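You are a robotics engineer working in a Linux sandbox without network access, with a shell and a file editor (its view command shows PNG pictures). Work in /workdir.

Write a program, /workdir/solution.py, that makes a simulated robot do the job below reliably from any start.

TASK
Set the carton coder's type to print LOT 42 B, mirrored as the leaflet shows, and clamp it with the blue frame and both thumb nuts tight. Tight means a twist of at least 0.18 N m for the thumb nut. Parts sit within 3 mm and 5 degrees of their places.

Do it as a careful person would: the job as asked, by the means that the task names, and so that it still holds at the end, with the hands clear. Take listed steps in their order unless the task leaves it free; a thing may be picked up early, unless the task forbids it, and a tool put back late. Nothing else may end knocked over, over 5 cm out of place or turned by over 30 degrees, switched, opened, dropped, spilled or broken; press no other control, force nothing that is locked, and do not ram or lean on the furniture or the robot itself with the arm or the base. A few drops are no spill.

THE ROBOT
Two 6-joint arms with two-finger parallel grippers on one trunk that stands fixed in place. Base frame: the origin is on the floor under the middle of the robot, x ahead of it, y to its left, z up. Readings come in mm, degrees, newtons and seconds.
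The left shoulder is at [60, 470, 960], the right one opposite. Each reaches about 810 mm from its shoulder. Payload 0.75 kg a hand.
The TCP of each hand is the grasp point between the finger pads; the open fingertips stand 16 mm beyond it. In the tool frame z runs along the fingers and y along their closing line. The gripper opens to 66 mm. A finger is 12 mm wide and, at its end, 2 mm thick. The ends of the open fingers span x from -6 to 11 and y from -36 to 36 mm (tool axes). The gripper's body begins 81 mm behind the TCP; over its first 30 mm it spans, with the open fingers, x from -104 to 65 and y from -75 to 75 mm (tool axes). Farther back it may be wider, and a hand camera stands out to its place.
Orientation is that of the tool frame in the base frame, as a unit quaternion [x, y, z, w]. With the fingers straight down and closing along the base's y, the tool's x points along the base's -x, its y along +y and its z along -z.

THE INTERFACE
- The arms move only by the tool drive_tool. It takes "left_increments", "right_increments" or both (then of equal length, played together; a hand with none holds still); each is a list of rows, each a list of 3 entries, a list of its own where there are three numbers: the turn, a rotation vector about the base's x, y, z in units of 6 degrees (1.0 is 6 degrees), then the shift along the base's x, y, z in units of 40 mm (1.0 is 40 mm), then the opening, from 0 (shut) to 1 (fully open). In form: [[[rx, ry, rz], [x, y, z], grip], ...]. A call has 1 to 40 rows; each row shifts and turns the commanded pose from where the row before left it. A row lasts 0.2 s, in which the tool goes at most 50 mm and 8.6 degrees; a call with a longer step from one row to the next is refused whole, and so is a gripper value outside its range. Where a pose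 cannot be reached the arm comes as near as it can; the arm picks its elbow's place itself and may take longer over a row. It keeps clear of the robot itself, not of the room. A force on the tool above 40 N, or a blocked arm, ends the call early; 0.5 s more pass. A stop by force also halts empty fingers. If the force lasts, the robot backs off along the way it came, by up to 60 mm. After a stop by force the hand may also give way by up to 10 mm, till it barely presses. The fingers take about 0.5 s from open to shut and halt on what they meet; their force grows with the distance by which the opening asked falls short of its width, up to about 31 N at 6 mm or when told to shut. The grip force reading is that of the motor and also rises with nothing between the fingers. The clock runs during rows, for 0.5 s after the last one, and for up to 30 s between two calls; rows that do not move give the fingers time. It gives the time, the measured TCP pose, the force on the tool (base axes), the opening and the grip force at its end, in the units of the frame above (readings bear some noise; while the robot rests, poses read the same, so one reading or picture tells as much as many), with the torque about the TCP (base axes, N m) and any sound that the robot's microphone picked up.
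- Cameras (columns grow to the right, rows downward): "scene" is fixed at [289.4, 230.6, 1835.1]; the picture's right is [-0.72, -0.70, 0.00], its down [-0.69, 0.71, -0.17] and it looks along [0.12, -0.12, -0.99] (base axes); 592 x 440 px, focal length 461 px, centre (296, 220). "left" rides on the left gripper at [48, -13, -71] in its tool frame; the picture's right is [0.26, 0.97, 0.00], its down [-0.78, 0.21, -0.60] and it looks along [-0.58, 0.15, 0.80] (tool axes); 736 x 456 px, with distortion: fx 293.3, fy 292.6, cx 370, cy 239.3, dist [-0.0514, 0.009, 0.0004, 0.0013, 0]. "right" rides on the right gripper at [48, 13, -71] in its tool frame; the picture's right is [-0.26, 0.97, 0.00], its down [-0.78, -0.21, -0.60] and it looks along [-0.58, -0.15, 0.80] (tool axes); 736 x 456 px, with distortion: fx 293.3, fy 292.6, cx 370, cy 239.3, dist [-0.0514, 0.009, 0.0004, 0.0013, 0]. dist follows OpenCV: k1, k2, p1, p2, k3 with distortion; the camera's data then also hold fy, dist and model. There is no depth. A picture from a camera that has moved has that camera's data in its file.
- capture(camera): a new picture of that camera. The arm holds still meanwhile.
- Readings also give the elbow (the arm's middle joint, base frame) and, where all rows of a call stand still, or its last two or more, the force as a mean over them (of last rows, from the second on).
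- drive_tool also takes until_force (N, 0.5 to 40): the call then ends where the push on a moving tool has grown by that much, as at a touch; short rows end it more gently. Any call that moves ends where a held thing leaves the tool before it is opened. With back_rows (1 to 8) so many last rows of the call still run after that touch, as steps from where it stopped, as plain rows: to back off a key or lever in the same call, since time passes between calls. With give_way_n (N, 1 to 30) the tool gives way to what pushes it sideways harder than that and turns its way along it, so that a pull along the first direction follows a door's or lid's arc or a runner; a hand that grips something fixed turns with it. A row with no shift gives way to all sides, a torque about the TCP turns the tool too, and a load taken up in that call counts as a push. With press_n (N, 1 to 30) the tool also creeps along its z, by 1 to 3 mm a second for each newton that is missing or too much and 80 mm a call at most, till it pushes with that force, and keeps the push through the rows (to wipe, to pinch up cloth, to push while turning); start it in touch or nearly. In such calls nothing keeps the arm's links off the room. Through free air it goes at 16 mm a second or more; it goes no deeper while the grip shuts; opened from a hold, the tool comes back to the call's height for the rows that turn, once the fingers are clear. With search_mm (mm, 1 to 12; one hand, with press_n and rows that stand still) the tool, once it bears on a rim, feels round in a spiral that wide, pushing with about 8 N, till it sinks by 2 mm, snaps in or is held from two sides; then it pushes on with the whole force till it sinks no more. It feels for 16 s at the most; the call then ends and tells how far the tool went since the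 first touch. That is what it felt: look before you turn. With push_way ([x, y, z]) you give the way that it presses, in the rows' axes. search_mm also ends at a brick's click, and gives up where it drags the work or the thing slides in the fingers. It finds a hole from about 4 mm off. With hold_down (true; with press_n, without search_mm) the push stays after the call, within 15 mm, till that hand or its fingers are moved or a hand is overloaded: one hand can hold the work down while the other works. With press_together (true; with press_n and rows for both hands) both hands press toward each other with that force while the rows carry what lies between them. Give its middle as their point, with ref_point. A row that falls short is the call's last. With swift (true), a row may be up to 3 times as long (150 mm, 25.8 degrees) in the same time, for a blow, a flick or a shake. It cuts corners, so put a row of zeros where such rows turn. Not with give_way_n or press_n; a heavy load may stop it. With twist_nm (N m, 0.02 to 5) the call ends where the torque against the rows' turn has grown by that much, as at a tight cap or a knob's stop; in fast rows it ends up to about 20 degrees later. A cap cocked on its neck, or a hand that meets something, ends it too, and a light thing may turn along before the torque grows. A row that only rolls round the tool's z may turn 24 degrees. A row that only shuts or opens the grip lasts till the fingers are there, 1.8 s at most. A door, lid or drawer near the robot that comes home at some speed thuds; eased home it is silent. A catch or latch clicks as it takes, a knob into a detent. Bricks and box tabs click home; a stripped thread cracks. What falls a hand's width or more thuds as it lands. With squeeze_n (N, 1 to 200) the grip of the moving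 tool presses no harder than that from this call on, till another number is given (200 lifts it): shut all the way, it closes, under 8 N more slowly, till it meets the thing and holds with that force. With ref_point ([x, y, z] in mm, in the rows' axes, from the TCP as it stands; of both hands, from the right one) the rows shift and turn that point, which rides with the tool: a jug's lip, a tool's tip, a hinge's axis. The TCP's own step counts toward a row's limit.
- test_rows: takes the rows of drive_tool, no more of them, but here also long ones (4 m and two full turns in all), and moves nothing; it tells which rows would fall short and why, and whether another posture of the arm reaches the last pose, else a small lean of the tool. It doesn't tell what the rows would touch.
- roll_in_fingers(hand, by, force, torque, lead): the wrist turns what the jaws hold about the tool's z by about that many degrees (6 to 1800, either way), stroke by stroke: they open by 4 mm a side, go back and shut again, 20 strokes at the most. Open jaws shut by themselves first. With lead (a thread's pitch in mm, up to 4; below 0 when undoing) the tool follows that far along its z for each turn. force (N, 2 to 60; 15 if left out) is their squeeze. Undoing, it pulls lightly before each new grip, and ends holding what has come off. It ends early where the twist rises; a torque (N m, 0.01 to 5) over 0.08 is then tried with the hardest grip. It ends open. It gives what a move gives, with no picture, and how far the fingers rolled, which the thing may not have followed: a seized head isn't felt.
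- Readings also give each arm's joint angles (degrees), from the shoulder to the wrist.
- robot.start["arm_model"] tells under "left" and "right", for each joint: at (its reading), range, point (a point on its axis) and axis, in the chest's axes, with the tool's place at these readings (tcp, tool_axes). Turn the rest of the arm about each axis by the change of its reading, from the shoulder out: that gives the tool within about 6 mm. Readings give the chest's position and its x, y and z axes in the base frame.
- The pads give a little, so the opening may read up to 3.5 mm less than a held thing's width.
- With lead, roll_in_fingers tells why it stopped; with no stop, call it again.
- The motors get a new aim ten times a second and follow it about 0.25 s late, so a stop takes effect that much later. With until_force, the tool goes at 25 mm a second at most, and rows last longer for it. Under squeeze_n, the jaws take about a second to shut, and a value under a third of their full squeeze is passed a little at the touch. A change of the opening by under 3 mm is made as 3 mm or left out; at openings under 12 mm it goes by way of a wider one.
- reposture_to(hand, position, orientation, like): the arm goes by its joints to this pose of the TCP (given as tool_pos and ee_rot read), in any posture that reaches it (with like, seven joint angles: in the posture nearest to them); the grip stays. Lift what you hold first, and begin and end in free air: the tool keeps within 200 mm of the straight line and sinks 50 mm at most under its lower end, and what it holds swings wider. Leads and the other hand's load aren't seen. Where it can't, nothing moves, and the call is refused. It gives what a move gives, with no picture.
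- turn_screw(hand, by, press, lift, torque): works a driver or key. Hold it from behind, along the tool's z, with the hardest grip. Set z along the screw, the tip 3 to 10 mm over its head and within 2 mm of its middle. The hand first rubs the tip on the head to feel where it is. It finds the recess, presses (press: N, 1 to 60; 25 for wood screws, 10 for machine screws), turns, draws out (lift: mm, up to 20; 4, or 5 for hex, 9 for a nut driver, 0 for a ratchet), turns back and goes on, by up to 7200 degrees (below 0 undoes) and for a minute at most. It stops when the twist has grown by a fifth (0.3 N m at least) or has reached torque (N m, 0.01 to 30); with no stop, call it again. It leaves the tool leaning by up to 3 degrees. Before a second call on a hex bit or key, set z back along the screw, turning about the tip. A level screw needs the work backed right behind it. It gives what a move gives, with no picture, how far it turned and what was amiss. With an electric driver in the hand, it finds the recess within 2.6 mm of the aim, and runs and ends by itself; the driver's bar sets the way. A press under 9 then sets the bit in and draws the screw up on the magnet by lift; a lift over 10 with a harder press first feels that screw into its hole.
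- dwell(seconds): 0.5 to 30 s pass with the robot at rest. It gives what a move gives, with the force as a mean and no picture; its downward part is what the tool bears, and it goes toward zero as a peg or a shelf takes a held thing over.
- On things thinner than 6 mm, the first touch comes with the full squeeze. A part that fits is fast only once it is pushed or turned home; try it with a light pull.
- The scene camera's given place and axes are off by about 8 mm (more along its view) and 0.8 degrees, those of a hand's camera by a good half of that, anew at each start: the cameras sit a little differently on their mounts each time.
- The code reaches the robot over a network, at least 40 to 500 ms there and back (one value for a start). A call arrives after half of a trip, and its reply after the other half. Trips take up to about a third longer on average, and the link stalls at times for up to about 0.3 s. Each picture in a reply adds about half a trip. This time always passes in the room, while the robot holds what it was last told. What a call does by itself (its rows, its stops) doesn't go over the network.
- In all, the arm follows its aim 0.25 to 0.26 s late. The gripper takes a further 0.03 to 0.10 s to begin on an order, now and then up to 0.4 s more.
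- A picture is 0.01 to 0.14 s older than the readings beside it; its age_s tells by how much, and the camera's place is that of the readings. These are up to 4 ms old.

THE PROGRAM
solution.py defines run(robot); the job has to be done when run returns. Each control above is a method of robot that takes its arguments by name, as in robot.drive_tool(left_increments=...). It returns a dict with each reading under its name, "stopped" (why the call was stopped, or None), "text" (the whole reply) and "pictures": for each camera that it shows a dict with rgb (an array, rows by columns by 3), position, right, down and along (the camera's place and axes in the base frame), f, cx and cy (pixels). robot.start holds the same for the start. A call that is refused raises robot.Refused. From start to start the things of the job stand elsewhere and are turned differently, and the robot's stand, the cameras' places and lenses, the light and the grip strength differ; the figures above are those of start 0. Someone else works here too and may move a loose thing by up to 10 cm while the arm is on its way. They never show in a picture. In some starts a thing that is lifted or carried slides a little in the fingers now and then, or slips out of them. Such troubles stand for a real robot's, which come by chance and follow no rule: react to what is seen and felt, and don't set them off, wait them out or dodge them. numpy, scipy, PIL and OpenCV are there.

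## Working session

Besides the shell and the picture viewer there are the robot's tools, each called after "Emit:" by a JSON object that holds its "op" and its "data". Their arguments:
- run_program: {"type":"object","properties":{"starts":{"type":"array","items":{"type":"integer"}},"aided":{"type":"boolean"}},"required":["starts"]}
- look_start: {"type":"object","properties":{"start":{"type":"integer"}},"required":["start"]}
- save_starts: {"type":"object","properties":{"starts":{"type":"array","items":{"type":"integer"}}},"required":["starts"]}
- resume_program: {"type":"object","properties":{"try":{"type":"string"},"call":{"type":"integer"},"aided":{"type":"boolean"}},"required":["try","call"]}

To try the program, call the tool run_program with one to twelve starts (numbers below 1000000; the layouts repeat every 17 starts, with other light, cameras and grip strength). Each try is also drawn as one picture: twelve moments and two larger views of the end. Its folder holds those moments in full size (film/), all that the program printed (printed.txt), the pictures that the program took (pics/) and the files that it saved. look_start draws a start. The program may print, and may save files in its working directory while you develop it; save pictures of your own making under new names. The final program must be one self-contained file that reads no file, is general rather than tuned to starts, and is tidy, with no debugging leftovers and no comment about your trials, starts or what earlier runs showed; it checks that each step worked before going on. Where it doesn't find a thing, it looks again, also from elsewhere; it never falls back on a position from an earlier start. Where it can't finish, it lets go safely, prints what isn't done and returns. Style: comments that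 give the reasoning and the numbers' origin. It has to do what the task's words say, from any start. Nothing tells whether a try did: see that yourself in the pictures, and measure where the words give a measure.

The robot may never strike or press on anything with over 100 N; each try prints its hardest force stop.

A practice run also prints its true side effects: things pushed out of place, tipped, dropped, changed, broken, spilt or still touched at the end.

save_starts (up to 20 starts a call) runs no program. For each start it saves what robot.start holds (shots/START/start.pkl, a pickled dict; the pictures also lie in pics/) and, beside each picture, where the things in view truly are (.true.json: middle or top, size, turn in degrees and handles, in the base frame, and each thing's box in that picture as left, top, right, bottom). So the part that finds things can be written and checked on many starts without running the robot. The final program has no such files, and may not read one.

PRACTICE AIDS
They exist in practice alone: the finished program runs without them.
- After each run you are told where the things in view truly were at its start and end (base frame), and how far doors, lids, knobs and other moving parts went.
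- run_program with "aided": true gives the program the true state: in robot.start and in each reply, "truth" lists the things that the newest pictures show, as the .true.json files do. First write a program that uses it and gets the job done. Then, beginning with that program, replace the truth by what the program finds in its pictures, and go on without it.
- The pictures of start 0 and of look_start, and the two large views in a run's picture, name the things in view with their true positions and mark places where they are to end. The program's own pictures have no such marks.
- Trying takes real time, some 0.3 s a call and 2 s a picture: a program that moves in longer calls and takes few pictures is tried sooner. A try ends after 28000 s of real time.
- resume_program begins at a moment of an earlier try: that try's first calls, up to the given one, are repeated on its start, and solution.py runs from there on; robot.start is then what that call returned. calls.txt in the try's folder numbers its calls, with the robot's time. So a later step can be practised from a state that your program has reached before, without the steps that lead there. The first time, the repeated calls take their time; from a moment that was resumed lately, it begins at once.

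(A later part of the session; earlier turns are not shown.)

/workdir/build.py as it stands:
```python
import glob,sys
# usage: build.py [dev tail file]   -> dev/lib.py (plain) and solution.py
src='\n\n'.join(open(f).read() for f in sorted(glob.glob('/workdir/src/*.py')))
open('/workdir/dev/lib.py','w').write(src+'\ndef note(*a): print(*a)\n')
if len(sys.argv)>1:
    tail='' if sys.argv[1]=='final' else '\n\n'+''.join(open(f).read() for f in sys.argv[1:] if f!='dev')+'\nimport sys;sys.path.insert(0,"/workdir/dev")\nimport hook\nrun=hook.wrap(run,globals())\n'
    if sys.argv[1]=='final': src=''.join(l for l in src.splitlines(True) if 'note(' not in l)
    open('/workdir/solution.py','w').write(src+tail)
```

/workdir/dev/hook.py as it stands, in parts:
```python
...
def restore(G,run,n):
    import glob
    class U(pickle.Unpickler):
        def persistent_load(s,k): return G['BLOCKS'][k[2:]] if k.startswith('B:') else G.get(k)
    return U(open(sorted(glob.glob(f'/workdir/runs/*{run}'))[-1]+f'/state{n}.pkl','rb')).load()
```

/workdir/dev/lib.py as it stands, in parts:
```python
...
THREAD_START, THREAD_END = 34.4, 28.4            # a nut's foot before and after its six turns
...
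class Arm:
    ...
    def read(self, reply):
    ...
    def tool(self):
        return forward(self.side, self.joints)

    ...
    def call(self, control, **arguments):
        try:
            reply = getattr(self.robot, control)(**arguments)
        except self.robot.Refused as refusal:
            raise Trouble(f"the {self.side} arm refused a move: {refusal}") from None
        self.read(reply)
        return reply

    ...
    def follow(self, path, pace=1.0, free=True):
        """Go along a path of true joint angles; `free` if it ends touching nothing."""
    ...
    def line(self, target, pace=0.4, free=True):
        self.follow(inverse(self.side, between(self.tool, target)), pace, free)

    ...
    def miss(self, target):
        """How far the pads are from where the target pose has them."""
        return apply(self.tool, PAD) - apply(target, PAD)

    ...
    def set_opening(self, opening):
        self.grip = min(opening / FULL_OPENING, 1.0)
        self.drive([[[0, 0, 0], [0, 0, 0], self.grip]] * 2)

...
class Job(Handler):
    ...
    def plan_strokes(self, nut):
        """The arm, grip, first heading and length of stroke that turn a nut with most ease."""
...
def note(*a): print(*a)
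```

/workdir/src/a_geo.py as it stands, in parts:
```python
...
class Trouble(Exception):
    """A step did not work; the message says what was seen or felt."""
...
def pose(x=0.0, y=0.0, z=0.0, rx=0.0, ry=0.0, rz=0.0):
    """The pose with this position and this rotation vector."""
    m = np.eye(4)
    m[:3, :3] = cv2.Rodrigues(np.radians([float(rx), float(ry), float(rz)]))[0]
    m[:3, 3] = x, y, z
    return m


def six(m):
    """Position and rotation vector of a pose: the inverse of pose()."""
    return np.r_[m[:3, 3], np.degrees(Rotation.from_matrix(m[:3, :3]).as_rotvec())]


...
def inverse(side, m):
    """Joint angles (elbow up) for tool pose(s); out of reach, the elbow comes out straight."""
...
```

Emit:
{"op": "run_program", "data": {"starts": [0,1,2,4,5,6,10,11], "aided": true}}

```text
start 0: the program ran to its end; ended at 1597 s after 787 calls; force stops 1, the hardest at 40 N; side effects: none; picture: runs/026_start0/film.png
truly, at the start (base frame, mm): letter b type block middle [330.0, -87.0, 764.0], turned -45.0 degrees; figure two type block middle [431.0, 362.0, 764.0], turned 47.0 degrees; figure four type block middle [455.0, -36.0, 764.0], turned 132.0 degrees; word lot type block middle [528.0, 248.0, 764.0], turned -160.0 degrees; clamp frame middle [395.0, -209.0, 765.0], turned -85.0 degrees; thumb nut middle [454.0, 243.0, 762.0], turned 73.0 degrees; thumb nut middle [526.0, 341.0, 762.0], turned -128.0 degrees; figure one type block middle [392.0, 124.0, 772.0], turned -91.0 degrees; letter a type block middle [395.0, 239.0, 772.0], turned -91.0 degrees; type board middle [392.0, 139.0, 754.0], turned -91.0 degrees; figure seven type block middle [390.0, 33.0, 772.0], turned -91.0 degrees; frame rest middle [395.0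, -209.0, 756.0], turned -85.0 degrees; type holder middle [523.0, -39.0, 772.0], turned -91.0 degrees; leaflet middle [564.0, -358.0, 883.0], turned -136.0 degrees; marker pen middle [645.0, 205.0, 759.0], turned 7.0 degrees; marker cap middle [638.0, 257.0, 758.0], turned 7.0 degrees
truly, at the end (base frame, mm): letter b type block middle [526.0, 40.0, 778.0], turned -92.0 degrees; figure two type block middle [525.0, 22.0, 778.0], turned -92.0 degrees; figure four type block middle [525.0, 7.0, 778.0], turned -92.0 degrees; word lot type block middle [524.0, -19.0, 778.0], turned -92.0 degrees; clamp frame middle [525.0, 6.0, 775.0], turned 88.0 degrees; thumb nut middle [526.0, 76.0, 790.0], turned -88.0 degrees; thumb nut middle [522.0, -64.0, 790.0], turned -28.0 degrees; leaflet middle [564.0, -358.0, 883.0], turned -136.0 degrees; letter a type block middle [395.0, 239.0, 772.0], turned -91.0 degrees; frame rest middle [395.0, -209.0, 756.0], turned -85.0 degrees
truly, parts that move: rear open box tuck flap turns from 10 (shut) to 80 (open) degrees: 62 at the start, 62 to 62 on the way, 62 at the end; rear open box lid turns from 0 (shut) to 115 (open) degrees: 115 at the start, 115 to 115 on the way, 115 at the end; rear open box right dust flap turns from 0 (shut) to 150 (open) degrees: 112 at the start, 112 to 112 on the way, 112 at the end; rear open box left dust flap turns from 0 (shut) to 150 (open) degrees: 112 at the start, 112 to 112 on the way, 112 at the end
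Trying again: the LOT is not where it was
Trying again: the right arm halted: stopped in row 9 (right hand): the force on the tool passed its limit at 40 N (the readings are from after the stop); the commanded pose is now the measured one

start 1: the program ran to its end; ended at 1612 s after 723 calls; force stops 0; side effects: type one was pushed out of place; picture: runs/026_start1/film.png
truly, at the start (base frame, mm): letter b type block middle [510.0, 46.0, 762.0], turned -119.0 degrees; figure two type block middle [463.0, 118.0, 762.0], turned -29.0 degrees; figure four type block middle [452.0, -96.0, 764.0], turned -109.0 degrees; word lot type block middle [312.0, 143.0, 762.0], turned 81.0 degrees; clamp frame middle [365.0, -240.0, 763.0], turned -69.0 degrees; thumb nut middle [487.0, 286.0, 760.0], turned 19.0 degrees; thumb nut middle [482.0, 218.0, 760.0], turned -107.0 degrees; letter a type block middle [365.0, 156.0, 770.0], turned -90.0 degrees; figure one type block middle [366.0, 41.0, 770.0], turned -90.0 degrees; type board middle [366.0, 56.0, 752.0], turned -90.0 degrees; figure seven type block middle [367.0, -50.0, 770.0], turned -90.0 degrees; marker cap middle [608.0, 182.0, 756.0], turned 8.0 degrees; frame rest middle [365.0, -240.0, 754.0], turned -69.0 degrees; marker pen middle [616.0, 130.0, 757.0], turned 8.0 degrees; type holder middle [502.0, -118.0, 770.0], turned -90.0 degrees; leaflet middle [553.0, -436.0, 881.0], turned -135.0 degrees
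truly, at the end (base frame, mm): letter b type block middle [502.0, -39.0, 776.0], turned -90.0 degrees; figure two type block middle [502.0, -56.0, 776.0], turned -90.0 degrees; figure four type block middle [502.0, -71.0, 776.0], turned -90.0 degrees; word lot type block middle [502.0, -97.0, 776.0], turned -90.0 degrees; clamp frame middle [503.0, -73.0, 773.0], turned 91.0 degrees; thumb nut middle [487.0, 286.0, 760.0], turned 19.0 degrees; thumb nut middle [503.0, -143.0, 788.0], turned -118.0 degrees; leaflet middle [553.0, -436.0, 881.0], turned -135.0 degrees; frame rest middle [365.0, -241.0, 754.0], turned -69.0 degrees; letter a type block middle [365.0, 156.0, 770.0], turned -90.0 degrees
truly, parts that move: rear open box tuck flap turns from 10 (shut) to 80 (open) degrees: 62 at the start, 62 to 62 on the way, 62 at the end; rear open box lid turns from 0 (shut) to 115 (open) degrees: 115 at the start, 115 to 115 on the way, 115 at the end; rear open box right dust flap turns from 0 (shut) to 150 (open) degrees: 112 at the start, 112 to 112 on the way, 112 at the end; rear open box left dust flap turns from 0 (shut) to 150 (open) degrees: 112 at the start, 112 to 112 on the way, 112 at the end
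Trying again: the 4 is not where it was
Trying again: the 4 is not in the fingers as it was gripped
Trying again: the 4 is not where it was
Trying again: the right arm halted: stopped in row 17 (right hand): the held thing left the tool; the commanded pose is now the measured one
Trying again: the nut does not get tight
Trying again: the nut does not get tight
Trying again: the nut does not get tight
Trying again: the nut does not get tight
Trying again: the nut does not get tight
Trying again: the nut does not get tight
Trying again: the nut does not get tight
Trying again: the nut does not get tight
Giving up: the nut does not get tight.  Not done: the nut is not in its place, a nut is not tight, a nut is not tight.

start 2: the program ran to its end; ended at 1311 s after 593 calls; force stops 0; side effects: none; picture: runs/026_start2/film.png
truly, at the start (base frame, mm): letter b type block middle [367.0, -79.0, 767.0], turned 40.0 degrees; figure two type block middle [432.0, 119.0, 759.0], turned 112.0 degrees; figure four type block middle [291.0, -78.0, 759.0], turned -99.0 degrees; word lot type block middle [503.0, 137.0, 759.0], turned -72.0 degrees; clamp frame middle [364.0, -211.0, 761.0], turned -75.0 degrees; thumb nut middle [410.0, 204.0, 758.0], turned 64.0 degrees; thumb nut middle [266.0, 66.0, 758.0], turned -175.0 degrees; figure one type block middle [334.0, 43.0, 767.0], turned -84.0 degrees; type board middle [333.0, 58.0, 750.0], turned -84.0 degrees; figure seven type block middle [344.0, -47.0, 767.0], turned -84.0 degrees; letter a type block middle [322.0, 157.0, 767.0], turned -84.0 degrees; frame rest middle [364.0, -211.0, 752.0], turned -75.0 degrees; type holder middle [484.0, -78.0, 767.0], turned -82.0 degrees; leaflet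 middle [576.0, -386.0, 878.0], turned -127.0 degrees; marker pen middle [565.0, 184.0, 755.0], turned 16.0 degrees; marker cap middle [549.0, 234.0, 754.0], turned 16.0 degrees
truly, at the end (base frame, mm): letter b type block middle [473.0, 0.0, 773.0], turned -82.0 degrees; figure two type block middle [476.0, -16.0, 773.0], turned -82.0 degrees; figure four type block middle [478.0, -31.0, 773.0], turned -82.0 degrees; word lot type block middle [481.0, -57.0, 773.0], turned -82.0 degrees; clamp frame middle [479.0, -33.0, 770.0], turned 98.0 degrees; thumb nut middle [487.0, -103.0, 785.0], turned -25.0 degrees; thumb nut middle [468.0, 36.0, 785.0], turned -79.0 degrees; leaflet middle [576.0, -386.0, 878.0], turned -127.0 degrees; frame rest middle [364.0, -212.0, 752.0], turned -75.0 degrees; letter a type block middle [322.0, 157.0, 767.0], turned -84.0 degrees
truly, parts that move: rear open box tuck flap turns from 10 (shut) to 80 (open) degrees: 62 at the start, 62 to 62 on the way, 62 at the end; rear open box lid turns from 0 (shut) to 115 (open) degrees: 115 at the start, 115 to 115 on the way, 115 at the end; rear open box right dust flap turns from 0 (shut) to 150 (open) degrees: 112 at the start, 112 to 112 on the way, 112 at the end; rear open box left dust flap turns from 0 (shut) to 150 (open) degrees: 112 at the start, 112 to 112 on the way, 112 at the end

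start 4: the program ran to its end; ended at 1812 s after 763 calls; force stops 0; side effects: none; picture: runs/026_start4/film.png
truly, at the start (base frame, mm): letter b type block middle [520.0, 281.0, 772.0], turned -36.0 degrees; figure two type block middle [313.0, -2.0, 772.0], turned -136.0 degrees; figure four type block middle [410.0, 97.0, 772.0], turned -20.0 degrees; word lot type block middle [483.0, 152.0, 772.0], turned 78.0 degrees; clamp frame middle [424.0, -309.0, 774.0], turned -106.0 degrees; thumb nut middle [448.0, -65.0, 771.0], turned -73.0 degrees; thumb nut middle [458.0, 57.0, 771.0], turned 113.0 degrees; letter a type block middle [359.0, 112.0, 780.0], turned -82.0 degrees; figure seven type block middle [386.0, -92.0, 780.0], turned -82.0 degrees; figure one type block middle [374.0, -2.0, 780.0], turned -82.0 degrees; type board middle [372.0, 13.0, 763.0], turned -82.0 degrees; type holder middle [529.0, -143.0, 780.0], turned -82.0 degrees; frame rest middle [424.0, -309.0, 765.0], turned -106.0 degrees; marker cap middle [596.0, 168.0, 767.0], turned 16.0 degrees; marker pen middle [611.0, 118.0, 768.0], turned 16.0 degrees; rear open box tuck flap middle [754.0, -202.0, 930.0], turned to 62.0 degrees (shut 10.0, open 80.0)
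truly, at the end (base frame, mm): letter b type block middle [518.0, -66.0, 789.0], turned -78.0 degrees; figure two type block middle [520.0, -83.0, 786.0], turned -82.0 degrees; figure four type block middle [522.0, -98.0, 786.0], turned -82.0 degrees; word lot type block middle [526.0, -123.0, 786.0], turned -82.0 degrees; clamp frame middle [424.0, -309.0, 774.0], turned -106.0 degrees; thumb nut middle [448.0, -65.0, 771.0], turned -73.0 degrees; thumb nut middle [458.0, 57.0, 771.0], turned 113.0 degrees; frame rest middle [424.0, -309.0, 765.0], turned -106.0 degrees; leaflet middle [619.0, -452.0, 891.0], turned -127.0 degrees
truly, parts that move: rear open box tuck flap turns from 10 (shut) to 80 (open) degrees: 62 at the start, 62 to 62 on the way, 62 at the end; rear open box lid turns from 0 (shut) to 115 (open) degrees: 115 at the start, 115 to 115 on the way, 115 at the end; rear open box right dust flap turns from 0 (shut) to 150 (open) degrees: 112 at the start, 112 to 112 on the way, 112 at the end; rear open box left dust flap turns from 0 (shut) to 150 (open) degrees: 112 at the start, 112 to 112 on the way, 112 at the end
Trying again: the B does not sit in its place
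Trying again: the B is not to be seen
Trying again: the B is not to be seen
Trying again: the B is not to be seen
Trying again: the B is not to be seen
Trying again: the B is not to be seen
Trying again: the B is not to be seen
Trying again: no grip brings the B to its place
Trying again: the B is not to be seen
Trying again: the B is not to be seen
Trying again: the B is not to be seen
Trying again: the B is not to be seen
Giving up: the B is not to be seen.  Not done: the B is not in its place, the frame is not in its place, the nut is not in its place, the nut is not in its place, a nut is not tight, a nut is not tight.

start 5: the program ran to its end; ended at 631 s after 353 calls; force stops 0; side effects: none; picture: runs/026_start5/film.png
truly, at the start (base frame, mm): letter b type block middle [355.0, 372.0, 770.0], turned 160.0 degrees; figure two type block middle [453.0, 225.0, 773.0], turned -54.0 degrees; figure four type block middle [491.0, 233.0, 773.0], turned 15.0 degrees; word lot type block middle [433.0, 62.0, 773.0], turned 8.0 degrees; clamp frame middle [405.0, -179.0, 775.0], turned -88.0 degrees; thumb nut middle [416.0, 401.0, 772.0], turned 51.0 degrees; thumb nut middle [548.0, 206.0, 772.0], turned -97.0 degrees; letter a type block middle [359.0, 267.0, 781.0], turned -86.0 degrees; figure seven type block middle [375.0, 62.0, 781.0], turned -86.0 degrees; figure one type block middle [368.0, 152.0, 781.0], turned -86.0 degrees; type board middle [366.0, 167.0, 764.0], turned -86.0 degrees; frame rest middle [405.0, -179.0, 766.0], turned -88.0 degrees; type holder middle [515.0, 3.0, 781.0], turned -86.0 degrees; marker cap middle [599.0, 310.0, 768.0], turned 12.0 degrees; marker pen middle [611.0, 259.0, 769.0], turned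 12.0 degrees
truly, at the end (base frame, mm): letter b type block middle [510.0, 80.0, 787.0], turned -85.0 degrees; figure two type block middle [511.0, 64.0, 787.0], turned -85.0 degrees; figure four type block middle [512.0, 49.0, 787.0], turned -85.0 degrees; word lot type block middle [514.0, 23.0, 787.0], turned -85.0 degrees; clamp frame middle [405.0, -179.0, 775.0], turned -88.0 degrees; thumb nut middle [416.0, 401.0, 772.0], turned 51.0 degrees; thumb nut middle [548.0, 206.0, 772.0], turned -97.0 degrees; letter a type block middle [359.0, 267.0, 781.0], turned -86.0 degrees; leaflet middle [588.0, -310.0, 892.0], turned -131.0 degrees; frame rest middle [405.0, -179.0, 766.0], turned -88.0 degrees; type board middle [366.0, 167.0, 764.0], turned -86.0 degrees; figure one type block middle [368.0, 152.0, 781.0], turned -86.0 degrees
truly, parts that move: rear open box tuck flap turns from 10 (shut) to 80 (open) degrees: 62 at the start, 62 to 62 on the way, 62 at the end; rear open box right dust flap turns from 0 (shut) to 150 (open) degrees: 112 at the start, 112 to 112 on the way, 112 at the end; rear open box lid turns from 0 (shut) to 115 (open) degrees: 115 at the start, 115 to 115 on the way, 115 at the end
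Trying again: the B is not where it was
Trying again: the frame is not where it was
Trying again: the frame is not where it was
Trying again: the frame is not where it was
Trying again: the frame is not where it was
Trying again: the frame is not where it was
Trying again: the frame is not where it was
Trying again: the frame is not where it was
Trying again: the frame is not where it was
Trying again: the frame is not where it was
Trying again: the frame is not where it was
Trying again: the frame is not where it was
Giving up: the frame is not where it was.  Not done: the frame is not in its place, the nut is not in its place, the nut is not in its place, a nut is not tight, a nut is not tight.

start 6: the program ran to its end; ended at 1960 s after 892 calls; force stops 0; side effects: none; picture: runs/026_start6/film.png
truly, at the start (base frame, mm): letter b type block middle [445.0, 145.0, 763.0], turned 17.0 degrees; figure two type block middle [487.0, 109.0, 757.0], turned 44.0 degrees; figure four type block middle [509.0, 134.0, 763.0], turned 179.0 degrees; word lot type block middle [271.0, -37.0, 763.0], turned -169.0 degrees; clamp frame middle [358.0, -155.0, 765.0], turned -81.0 degrees; thumb nut middle [526.0, 84.0, 762.0], turned 147.0 degrees; thumb nut middle [402.0, 3.0, 762.0], turned -114.0 degrees; letter a type block middle [380.0, 228.0, 771.0], turned -101.0 degrees; figure one type block middle [359.0, 115.0, 771.0], turned -101.0 degrees; type board middle [361.0, 130.0, 754.0], turned -101.0 degrees; figure seven type block middle [341.0, 26.0, 771.0], turned -101.0 degrees; frame rest middle [358.0, -155.0, 756.0], turned -81.0 degrees; type holder middle [461.0, -68.0, 771.0], turned -101.0 degrees; marker cap middle [624.0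, 205.0, 758.0], turned -3.0 degrees; marker pen middle [622.0, 153.0, 759.0], turned -3.0 degrees; leaflet middle [448.0, -389.0, 882.0], turned -146.0 degrees
truly, at the end (base frame, mm): letter b type block middle [476.0, 9.0, 777.0], turned -101.0 degrees; figure two type block middle [473.0, -7.0, 777.0], turned -101.0 degrees; figure four type block middle [470.0, -22.0, 777.0], turned -101.0 degrees; word lot type block middle [465.0, -48.0, 777.0], turned -101.0 degrees; clamp frame middle [470.0, -24.0, 775.0], turned -101.0 degrees; thumb nut middle [598.0, 125.0, 762.0], turned 132.0 degrees; thumb nut middle [456.0, -92.0, 789.0], turned 65.0 degrees; leaflet middle [448.0, -389.0, 882.0], turned -146.0 degrees; letter a type block middle [380.0, 228.0, 771.0], turned -101.0 degrees; sweet sachet middle [475.0, -676.0, 753.0], turned -121.0 degrees; sweet sachet middle [485.0, -687.0, 758.0], turned -114.0 degrees; frame rest middle [358.0, -155.0, 756.0], turned -81.0 degrees
truly, parts that move: rear open box tuck flap turns from 10 (shut) to 80 (open) degrees: 62 at the start, 62 to 62 on the way, 62 at the end; rear open box lid turns from 0 (shut) to 115 (open) degrees: 115 at the start, 115 to 115 on the way, 115 at the end; rear open box right dust flap turns from 0 (shut) to 150 (open) degrees: 112 at the start, 112 to 112 on the way, 112 at the end; rear open box left dust flap turns from 0 (shut) to 150 (open) degrees: 112 at the start, 112 to 112 on the way, 112 at the end
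Trying again: the nut is not where it was
Trying again: the nut is not to be seen
Trying again: the nut is not to be seen
Trying again: the nut is not where it was
Trying again: the nut is not where it was
Trying again: the nut is not to be seen
Trying again: the nut is not to be seen
Trying again: the nut is not to be seen
Trying again: the nut is not to be seen
Trying again: the nut is not to be seen
Trying again: the nut is not to be seen
Trying again: the nut is not to be seen
Giving up: the nut is not to be seen.  Not done: the nut is not in its place, a nut is not tight.

start 10: the program ran to its end; ended at 550 s after 271 calls; force stops 0; side effects: none; picture: runs/026_start10/film.png
truly, at the start (base frame, mm): letter b type block middle [268.0, 106.0, 762.0], turned 149.0 degrees; figure two type block middle [403.0, 247.0, 762.0], turned 97.0 degrees; figure four type block middle [473.0, 134.0, 762.0], turned -117.0 degrees; word lot type block middle [492.0, -111.0, 767.0], turned 162.0 degrees; clamp frame middle [579.0, -236.0, 763.0], turned -29.0 degrees; thumb nut middle [448.0, -185.0, 760.0], turned -79.0 degrees; thumb nut middle [431.0, 75.0, 760.0], turned -13.0 degrees; figure seven type block middle [442.0, -59.0, 770.0], turned -58.0 degrees; figure one type block middle [394.0, 18.0, 770.0], turned -58.0 degrees; type board middle [386.0, 30.0, 752.0], turned -58.0 degrees; letter a type block middle [332.0, 115.0, 770.0], turned -58.0 degrees; type holder middle [591.0, -69.0, 770.0], turned -57.0 degrees; frame rest middle [579.0, -236.0, 754.0], turned -29.0 degrees; marker cap middle [518.0, 240.0, 756.0], turned 41.0 degrees; marker pen middle [553.0, 201.0, 757.0], turned 41.0 degrees
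truly, at the end (base frame, mm): letter b type block middle [268.0, 106.0, 762.0], turned 149.0 degrees; figure two type block middle [403.0, 247.0, 762.0], turned 97.0 degrees; figure four type block middle [473.0, 134.0, 762.0], turned -117.0 degrees; word lot type block middle [414.0, -131.0, 762.0], turned 2.0 degrees; clamp frame middle [579.0, -236.0, 763.0], turned -29.0 degrees; thumb nut middle [448.0, -185.0, 760.0], turned -79.0 degrees; thumb nut middle [431.0, 75.0, 760.0], turned -13.0 degrees
truly, parts that move: rear open box tuck flap turns from 10 (shut) to 80 (open) degrees: 62 at the start, 62 to 62 on the way, 62 at the end; rear open box lid turns from 0 (shut) to 115 (open) degrees: 115 at the start, 115 to 115 on the way, 115 at the end; rear open box right dust flap turns from 0 (shut) to 150 (open) degrees: 112 at the start, 112 to 112 on the way, 112 at the end
Trying again: the LOT is not where it was
Trying again: no grip brings the LOT to its place
Trying again: the LOT is not in the fingers as it was gripped
Trying again: no grip brings the LOT to its place
Trying again: no grip brings the LOT to its place
Trying again: no grip brings the LOT to its place
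Trying again: no grip brings the LOT to its place
Trying again: no grip brings the LOT to its place
Trying again: no grip brings the LOT to its place
Trying again: no grip brings the LOT to its place
Trying again: no grip brings the LOT to its place
Trying again: no grip brings the LOT to its place
Giving up: no grip brings the LOT to its place.  Not done: the LOT is not in its place, the 4 is not in its place, the 2 is not in its place, the B is not in its place, the frame is not in its place, the nut is not in its place, the nut is not in its place, a nut is not tight, a nut is not tight.

start 11: the program ran to its end; ended at 1195 s after 568 calls; force stops 0; side effects: none; picture: runs/026_start11/film.png
truly, at the start (base frame, mm): letter b type block middle [477.0, 307.0, 768.0], turned -146.0 degrees; figure two type block middle [528.0, 300.0, 768.0], turned 112.0 degrees; figure four type block middle [306.0, 316.0, 768.0], turned -126.0 degrees; word lot type block middle [481.0, 243.0, 768.0], turned -64.0 degrees; clamp frame middle [384.0, -80.0, 770.0], turned -104.0 degrees; thumb nut middle [495.0, 424.0, 767.0], turned -72.0 degrees; thumb nut middle [369.0, 457.0, 767.0], turned 15.0 degrees; figure seven type block middle [369.0, 118.0, 776.0], turned -86.0 degrees; frame rest middle [384.0, -80.0, 761.0], turned -104.0 degrees; type holder middle [508.0, 58.0, 777.0], turned -86.0 degrees; figure one type block middle [363.0, 209.0, 776.0], turned -86.0 degrees; type board middle [362.0, 224.0, 759.0], turned -86.0 degrees; letter a type block middle [356.0, 324.0, 776.0], turned -86.0 degrees; leaflet middle [577.0, -257.0, 888.0], turned -131.0 degrees; rear open box tuck flap middle [728.0, -16.0, 927.0], turned to 62.0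 degrees (shut 10.0, open 80.0); rear open box lid middle [747.0, -13.0, 870.0], turned to 115.0 degrees (shut 0.0, open 115.0)
truly, at the end (base frame, mm): letter b type block middle [504.0, 136.0, 782.0], turned -87.0 degrees; figure two type block middle [505.0, 119.0, 782.0], turned -87.0 degrees; figure four type block middle [506.0, 104.0, 782.0], turned -87.0 degrees; word lot type block middle [507.0, 78.0, 782.0], turned -87.0 degrees; clamp frame middle [506.0, 102.0, 780.0], turned -87.0 degrees; thumb nut middle [501.0, 172.0, 795.0], turned 149.0 degrees; thumb nut middle [509.0, 33.0, 794.0], turned 120.0 degrees; letter a type block middle [356.0, 324.0, 776.0], turned -86.0 degrees; figure one type block middle [363.0, 209.0, 776.0], turned -86.0 degrees; type board middle [362.0, 224.0, 759.0], turned -86.0 degrees; leaflet middle [577.0, -257.0, 888.0], turned -131.0 degrees
truly, parts that move: rear open box tuck flap turns from 10 (shut) to 80 (open) degrees: 62 at the start, 62 to 62 on the way, 62 at the end; rear open box lid turns from 0 (shut) to 115 (open) degrees: 115 at the start, 115 to 115 on the way, 115 at the end; rear open box right dust flap turns from 0 (shut) to 150 (open) degrees: 112 at the start, 112 to 112 on the way, 112 at the end; rear open box left dust flap turns from 0 (shut) to 150 (open) degrees: 112 at the start, 112 to 112 on the way, 112 at the end
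```

```bash
cd /workdir; cat > dev/tw.py <<'E'
import sys,re,glob
for r in sys.argv[1:]:
    d=sorted(glob.glob('/workdir/runs/*'+r))[-1];o='';prev=None
    for l in open(d+'/out.txt'):
        if ' strokes ' in l: o+='\n'+r+l.strip()+': ';prev=None;pt=0
        m=re.match(r'\[\d+ \d+s\] ([\d.]+) (-?[\d.]+) \[(.*?)\] ([\d.]+) (.*)',l)
        if m:
            T=eval(m[5]);y=T[0][1] if T else None;t=float(m[1])
            slip='' if prev is None or y is None else '%d'%round(((t-pt)-(prev-y)+180)%360-180)
            o+=' %s%d%s'%('%d:'%t if round(t-1872)%100==0 else '',round(float(m[2])*100),'s'+slip if slip and abs(int(slip))>1 else '');prev=y;pt=t
            if T and T[0][2]>1: o+='T%d'%T[0][2]
        m=re.match(r'\[\d+ \d+s\] back (-?[\d.]+)',l)
        if m: o+='/%d'%round(-float(m[1])*100)
    print(o)
E
python3 dev/tw.py 026_start{0,1,2,6,11} | cut -c1-700 | grep ': .'
```

```text
026_start0[284 574s] strokes right -15.00 90 0.72:  12/5 10/8 5/10 7/5 10/6 8/9 6s2/6 8/9 11/10 6s2/7 14/9 8/11 18/8 9/6 17/10 12/9 5/10 4/5 8/7 9/5 1872:9/8 10/7 10/8 15/4 11/9 1972:11/6 10/5 12/6 10/8 13/7 2072:8/8 17/8 14/7 15/7 14/4 2172:10/9 12/8 11/7 16/10 24s11/6 2272:26s18/7 24s19/8 22s19/9 28s19/14 15s19/8 2372:15s20/8 21s19/6 21s16/8 23s13/11 35s19/9 2472:23s19/7 24s19/8 29s19/6 25s19/4 33s19/9 2572:32s19/5 40s19
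026_start0[536 1069s] strokes left -15.00 90 0.80:  7/8 12/9 13/12 10/4 6/14 11s-2/10 19/7 11/12 8/6 13/10 9/13 9/13 9/8 8/15 11/5 13/7 17/7 14/7 14/11 9/4 1872:13/5 5/11 8/12 6/5 7/8 1972:6/10 5/9 9/9 15/11 8/5 2072:12/6 12/10 17/8 15/11 16/10 2172:24/10 21s9/14 31s6/8 40s7/7 36s19/7 2272:27s19/11 32s19/13 24s20/8 29s20/11 23s19/12 2372:27s20/8 26s19/9 21s20/11 16s20/14 19s19/3 2472:15s20/6 15s20/10 16s19/12 19s20/6 12s19/9 2572:15s20/6 24s16/8 35s11/12 33s20/9 32s18/7 2672:42s16
026_start1[385 902s] strokes right 0.00 180 0.25:  14/12 13/11 13/7 15/5 13s-2/12 14/10 13/12 15/9 12/13 14/9 1872:12/9 12/5 6/12 15/8 13/10 1972:10/11 14/8 12s2/14 11/12 9/9 2072:8s2/7 13/2 6/9 15/8 12/10 2172:10/3 14/11 9/11 15s6/15 30/10 2272:25s17/14 28s18/13 26s19/10 31s20/9 26s19/12 2372:21s19/-1 15s19/11 23s20/8 18s19/10 16s19/7 2472:17s19/11 22s19/13 23s19/7 27s19/11 23s19/12 2572:28s19/12 25s18/14 19s20/9 21s19/10 26s19/10 2672:19s19/11 22s20/13 15s19/11 14s20/8 28s19/16 2772:25s19/13 22s20/8 29s19/10 30s19/11 34s19/6 2872:36s20/14 39s19/9
026_start2[207 459s] strokes right 0.00 180 0.25:  9/6 15/13 17/4 9/9 8/10 13/12 14/8 13/6 11/3 16/7 1872:15/5 11s2/6 8/14 9/15 15/12 1972:11/10 11/7 1s2/3 7/12 5/9 2072:5s2/5 13/9 13/10 16/8 11/10 2172:6/10 11/5 11/9 14s6/8 24/7 2272:28s15/6 30s19/9 23s18/7 23s19/7 18s19/13 2372:18s19/10 13s19/9 27s19/10 28s16/11 24s19/5 2472:20s19/11 16s19/4 28s19/10 18s19/9 17s19/8 2572:20s19/7 33s19/13 33s19/5 24s20/11 34s19/11 2672:37s19
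026_start2[434 951s] strokes left -7.50 120 0.44:  14/8 9/7 13/9 15/11 7/5 9/3 14/6 11/8 10/7 10/6 13/9 16/7 11/4 16/11 15/8 1872:12/9 7/8 2/11 10s-2/10 10/7 1972:8/7 11/9 6/7 11/10 8/6 2072:13/5 9/6 18/7 14/8 13/9 2172:18s2/9 26s6/6 27s8/6 35s5/7 32s19/8 2272:31s19/6 34s20/9 34s19
026_start6[227 528s] strokes right 0.00 180 0.25:  15/10 9/7 11/9 12/10 14/8 15/10 8/9 17/10 12/11 13/14 1872:12/7 12/14 11/8 13/11 12s3/12 1972:7/15 8/10 14s2/12 11/14 13/4 2072:11/7 11/8 11/13 11/10 14/10 2172:9/8 10/5 13/10 22/12 26/11 2272:28s17/10 23s16/12 29s15/9 30s15/10 34s18/11 2372:39s18/7 45s19/7 46s19
026_start11[243 484s] strokes left -22.50 90 0.98:  7/6 10/3 4/3 7/7 8/5 8/9 1/4 4/5 4/7 2/6 -6/5 2/6 4/9 4/5 -2/5 10/7 0/9 3/12 -1/11 0/8 1872:5/8 0/5 -4/5 1/8 1/6 1972:12/7 2s-2/6 -1/6 -7/8 -1/6 2072:-1/4 -3/2 -1/8 -4/6 9/6 2172:6/2 12/7 8/5 6/7 22s13/8 2272:10s14/7 41s4/8 39s19/2 37s18
026_start11[445 901s] strokes left 0.00 180 0.25:  9/10 7/8 5s-2/6 11/7 5/5 6/5 17/6 10/6 10/10 5/2 1872:9/5 12/10 12/8 17/6 15/12 1972:17/10 9/8 18/5 11/10 15/2 2072:16/7 13/4 20/4 17s2/8 21/4 2172:28/1 30s8/8 29s5/9 41s8
```

```bash
cd /workdir && grep -n -E "\] 2172|STATE" runs/026_start2/out.txt | tail -9 | cut -c1-140; grep -A1 -E "\] 2172" runs/026_start2/out.txt | grep back; python3 - <<'E'
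import re
for s in (1,2,0):
    L=[]
    for l in open(f'/workdir/runs/026_start{s}/out.txt'):
        if 'STATE 6' in l and L: break
        m=re.match(r'\[\d+ \d+s\] ([\d.]+) (-?[\d.]+) \[(.*?)\] ([\d.]+) (.*)',l)
        if m and float(m[1])>2260: L.append('%d:%d,%s,x%s'%(eval(m[5])[0][1],float(m[2])*100,m[4][1:4],m[3].split()[0]))
    print(s,' '.join(L))
E
```

```text
94:[185 411s] STATE 5 False
100:[193 427s] STATE nut
109:[207 459s] STATE 6 False
162:[313 737s] 2172.00 0.06 [-0.2  0.3  0.3 -0.2  0.3  0.1] 24.60 [([75.0, 3.0, 41.0], 76.0, 0)]
213:[415 915s] STATE 6 False
219:[423 933s] STATE nut
225:[434 951s] STATE 7 False
288:[559 1250s] 2172.00 0.18 [ 0.2 -0.8  0.6  0.1 -0.2  0.8] 24.80 [([-67.0, 2.0, 41.0], -35.0, 0)]
303:[589 1303s] STATE end []
[315 740s] back -0.10
[561 1253s] back -0.09
1 -92:25,4.3,x1.4 -94:28,4.3,x2.1 -95:26,4.1,x3.2 -95:31,4.1,x3.9 -96:26,4.3,x1.8 -97:21,4.3,x0.9 -98:15,4.3,x2.1 -98:23,4.1,x4.1 -99:18,4.4,x0.3 -100:16,4.4,x2.1 -101:17,4.4,x1.3 -102:22,4.4,x2.7 -103:23,4.6,x0.7 -104:27,4.8,x3. -105:23,4.8,x1.9 -106:28,4.8,x3.6 -108:25,4.8,x2.6 -108:19,4.8,x2. -109:21,4.8,x2.3 -110:26,4.8,x1.4 -111:19,4.8,x2.2 -111:22,4.8,x0.9 -112:15,4.8,x2.7 -112:14,4.8,x2.7 -113:28,4.8,x2.6 -114:25,4.8,x0.4 -114:22,4.8,x1.9 -115:28,4.8,x3.1 -116:30,4.8,x2.7 -117:34,4.6,x1.6 -117:36,4.6,x3.4 -118:39,4.4,x4.
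2 -2:28,4.4,x0.6 -3:30,4.2,x1.4 -5:23,4.2,x1.3 -6:23,4.4,x0.4 -7:18,4.4,x0.8 -8:18,4.4,x1.5 -9:13,4.4,x1. -10:27,4.5,x0.3 -14:28,4.6,x-0. -15:24,4.8,x2.2 -16:20,4.8,x1.3 -17:16,4.8,x1.3 -18:28,4.9,x0.6 -19:18,4.9,x0.2 -20:17,4.9,x0.4 -21:20,4.8,x1.1 -22:33,4.6,x3.7 -23:33,4.6,x3.8 -23:24,4.8,x0.7 -24:34,4.8,x1. -25:37,4.6,x0.9
0 -4:26,4.4,x-2.2 -5:24,4.4,x-1.9 -6:22,4.4,x-2.5 -7:28,4.4,x-2.4 -8:15,4.4,x-1.8 -8:15,4.4,x-3.4 -9:21,4.4,x-3.2 -13:21,4.8,x-2.3 -20:23,4.8,x-2.5 -21:35,4.8,x-2.5 -22:23,4.8,x-3.3 -23:24,4.8,x-2.4 -24:28,4.8,x-1.9 -25:25,4.4,x-2.6 -26:33,4.4,x-2.2 -27:32,4.4,x-0.8 -28:40,4.4,x-0.9
```

```bash
cd /workdir && cat > dev/t_nut3.py <<'E'
def run(robot):
    import hook
    j=hook.restore(globals(),'026_start2',207);REC.n=315
    nut=j.fitted[-1];arm,grip,yaw,_=j.plan_strokes(nut);arm.read(robot.start);arm.aim=None;arm.grip=38.6/66
    def tools(a,b,press): return np.array([pose(*nut.pose[:2,3],j.table+THREAD_END-press,rz=yaw-x) for x in np.linspace(a,b,25)])@grip
    def ny(): return [t['yaw'] for t in REC.last['truth'] if 'nut' in t['name'] and t['centre'][2]>780][0]
    def ang(): return -six(inv(tools(0,0,0)[0]@inv(grip))@arm.tool@inv(grip))[5]
    lim=[None]
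    def drive(rows):
        r=arm.call('drive_tool',**{arm.side+'_increments':rows},**({'twist_nm':lim[0]} if lim[0] else {}))
        if r['stopped']: raise Trouble('x')
    arm.drive=drive
    for t in [.1,.1,.1,.15,.15,.2,.2,.25,.25,.3,.3,.35,.35,.4,.4,.5,.5,.6,.8,.4,.3,.3,.25,.25,.2,.2]:
        arm.line(tools(0,0,0)[0],1);arm.set_opening(0);y0=ny();lim[0]=t;stop=False
        try: arm.follow(inverse(arm.side,tools(0,30,4)),.5,free=False)
        except Trouble: stop=True
        lim[0]=None
        note('X',t,stop,round(ang()),y0,ny(),arm.twist,arm.opening,arm.miss(tools(ang(),0,0)[0]).round(1))
        arm.set_opening(38.6)
E
python3 build.py dev/t_nut3.py
```

```text
(no output)
```

Emit:
{"op": "resume_program", "data": {"try": "026_start2", "call": 315, "aided": true}}

```text
start 2: the program ran to its end; ended at 955 s after 119 calls; force stops 0; side effects: none; picture: runs/027_start2/film.png
truly, at the start (base frame, mm): letter b type block middle [367.0, -79.0, 767.0], turned 40.0 degrees; figure two type block middle [432.0, 119.0, 759.0], turned 112.0 degrees; figure four type block middle [291.0, -78.0, 759.0], turned -99.0 degrees; word lot type block middle [503.0, 137.0, 759.0], turned -72.0 degrees; clamp frame middle [364.0, -211.0, 761.0], turned -75.0 degrees; thumb nut middle [410.0, 204.0, 758.0], turned 64.0 degrees; thumb nut middle [266.0, 66.0, 758.0], turned -175.0 degrees; figure one type block middle [334.0, 43.0, 767.0], turned -84.0 degrees; type board middle [333.0, 58.0, 750.0], turned -84.0 degrees; figure seven type block middle [344.0, -47.0, 767.0], turned -84.0 degrees; letter a type block middle [322.0, 157.0, 767.0], turned -84.0 degrees; frame rest middle [364.0, -211.0, 752.0], turned -75.0 degrees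; type holder middle [484.0, -78.0, 767.0], turned -82.0 degrees; leaflet middle [576.0, -386.0, 878.0], turned -127.0 degrees; marker pen middle [565.0, 184.0, 755.0], turned 16.0 degrees; marker cap middle [549.0, 234.0, 754.0], turned 16.0 degrees
truly, at the end (base frame, mm): letter b type block middle [474.0, 1.0, 773.0], turned -82.0 degrees; figure two type block middle [476.0, -16.0, 773.0], turned -82.0 degrees; figure four type block middle [478.0, -31.0, 773.0], turned -82.0 degrees; word lot type block middle [482.0, -57.0, 773.0], turned -82.0 degrees; clamp frame middle [479.0, -33.0, 770.0], turned 98.0 degrees; thumb nut middle [487.0, -102.0, 785.0], turned -27.0 degrees; thumb nut middle [266.0, 66.0, 758.0], turned -175.0 degrees; type holder middle [484.0, -77.0, 767.0], turned -82.0 degrees; figure seven type block middle [344.0, -47.0, 767.0], turned -84.0 degrees; frame rest middle [364.0, -212.0, 752.0], turned -75.0 degrees; figure one type block middle [334.0, 43.0, 767.0], turned -84.0 degrees; type board middle [333.0, 58.0, 750.0], turned -84.0 degrees; rear open box lid middle [728.0, -130.0, 861.0], turned to 115.0 degrees (shut 0.0, open 115.0); rear open box tuck flap middle [709.0, -135.0, 917.0], turned to 62.0 degrees (shut 10.0, open 80.0); marker pen middle [565.0, 184.0, 755.0], turned 16.0 degrees; leaflet middle [576.0, -386.0, 878.0], turned -127.0 degrees
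truly, parts that move: rear open box tuck flap turns from 10 (shut) to 80 (open) degrees: 62 at the start, 62 to 62 on the way, 62 at the end; rear open box lid turns from 0 (shut) to 115 (open) degrees: 115 at the start, 115 to 115 on the way, 115 at the end; rear open box right dust flap turns from 0 (shut) to 150 (open) degrees: 112 at the start, 112 to 112 on the way, 112 at the end
```

```bash
cd /workdir && ./o 027_start2 REPLY
```

```text
== /workdir/runs/027_start2
[315 740s] strokes right 0.00 180 0.25
[319 750s] X 0.10 False 30 76.00 46.00 0.07 24.40 [0. 0.6 -1.1]
[323 759s] X 0.10 False 30 46.00 17.00 0.12 24.40 [-0.9 1.8 1.6]
[327 765s] X 0.10 True 2 17.00 15.00 -0.26 24.40 [-0.3 1. 0.4]
[332 772s] X 0.15 True 3 15.00 12.00 -0.27 24.40 [-1.1 0.5 0.1]
[337 778s] X 0.15 True 2 13.00 12.00 -0.26 24.40 [0.5 0.9 0.1]
[342 784s] X 0.20 True 9 12.00 7.00 -0.28 24.40 [-0.2 0.3 -0.4]
[347 791s] X 0.20 True 10 7.00 5.00 -0.23 24.20 [2.6 0.5 1.2]
[352 800s] X 0.25 True 17 5.00 0.00 -0.20 24.40 [1.1 -0.2 0.8]
[357 808s] X 0.25 True 19 0.00 -3.00 -0.31 24.20 [2.6 -0.5 -0.2]
[362 817s] X 0.30 True 29 -3.00 -7.00 -0.15 24.40 [3.5 -1.6 0. ]
[367 826s] X 0.30 True 27 -7.00 -9.00 -0.24 24.20 [2.4 -0.7 -0.1]
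[372 836s] X 0.35 False 30 -9.00 -13.00 0.23 24.20 [2. -1.1 -0.6]
[376 845s] X 0.35 False 30 -13.00 -15.00 0.29 24.10 [2.8 -1.2 -0.8]
[380 854s] X 0.40 False 30 -15.00 -18.00 0.09 24.20 [3.5 -1.4 -0.5]
[384 863s] X 0.40 False 30 -17.00 -19.00 0.07 24.40 [2.5 -1.1 -0.2]
[388 871s] X 0.50 False 30 -19.00 -21.00 0.04 24.50 [1.4 -0.6 -1. ]
[392 880s] X 0.50 False 30 -20.00 -22.00 0.04 24.60 [1.4 -0.5 -1.6]
[396 888s] X 0.60 False 30 -22.00 -23.00 0.13 24.60 [1.2 -0.4 -1.2]
[400 897s] X 0.80 False 30 -23.00 -24.00 0.21 24.60 [1.9 -0.7 -0.2]
[404 906s] X 0.40 False 30 -24.00 -26.00 0.17 24.80 [2.1 -0.8 0.4]
[408 914s] X 0.30 True 15 -26.00 -26.00 -0.23 24.50 [0.6 0.4 -0.4]
[413 922s] X 0.30 True 16 -26.00 -26.00 -0.16 24.40 [1.1 -0.1 -0.5]
[418 930s] X 0.25 True 14 -26.00 -27.00 -0.25 24.40 [1.4 -0.2 0.6]
[423 938s] X 0.25 True 14 -26.00 -27.00 -0.21 24.40 [1.2 0.3 0.9]
[428 946s] X 0.20 True 13 -27.00 -27.00 -0.28 24.40 [0.8 0.1 -1.3]
[433 954s] X 0.20 True 14 -27.00 -27.00 -0.24 24.40 [1.3 0.4 0.2]
```

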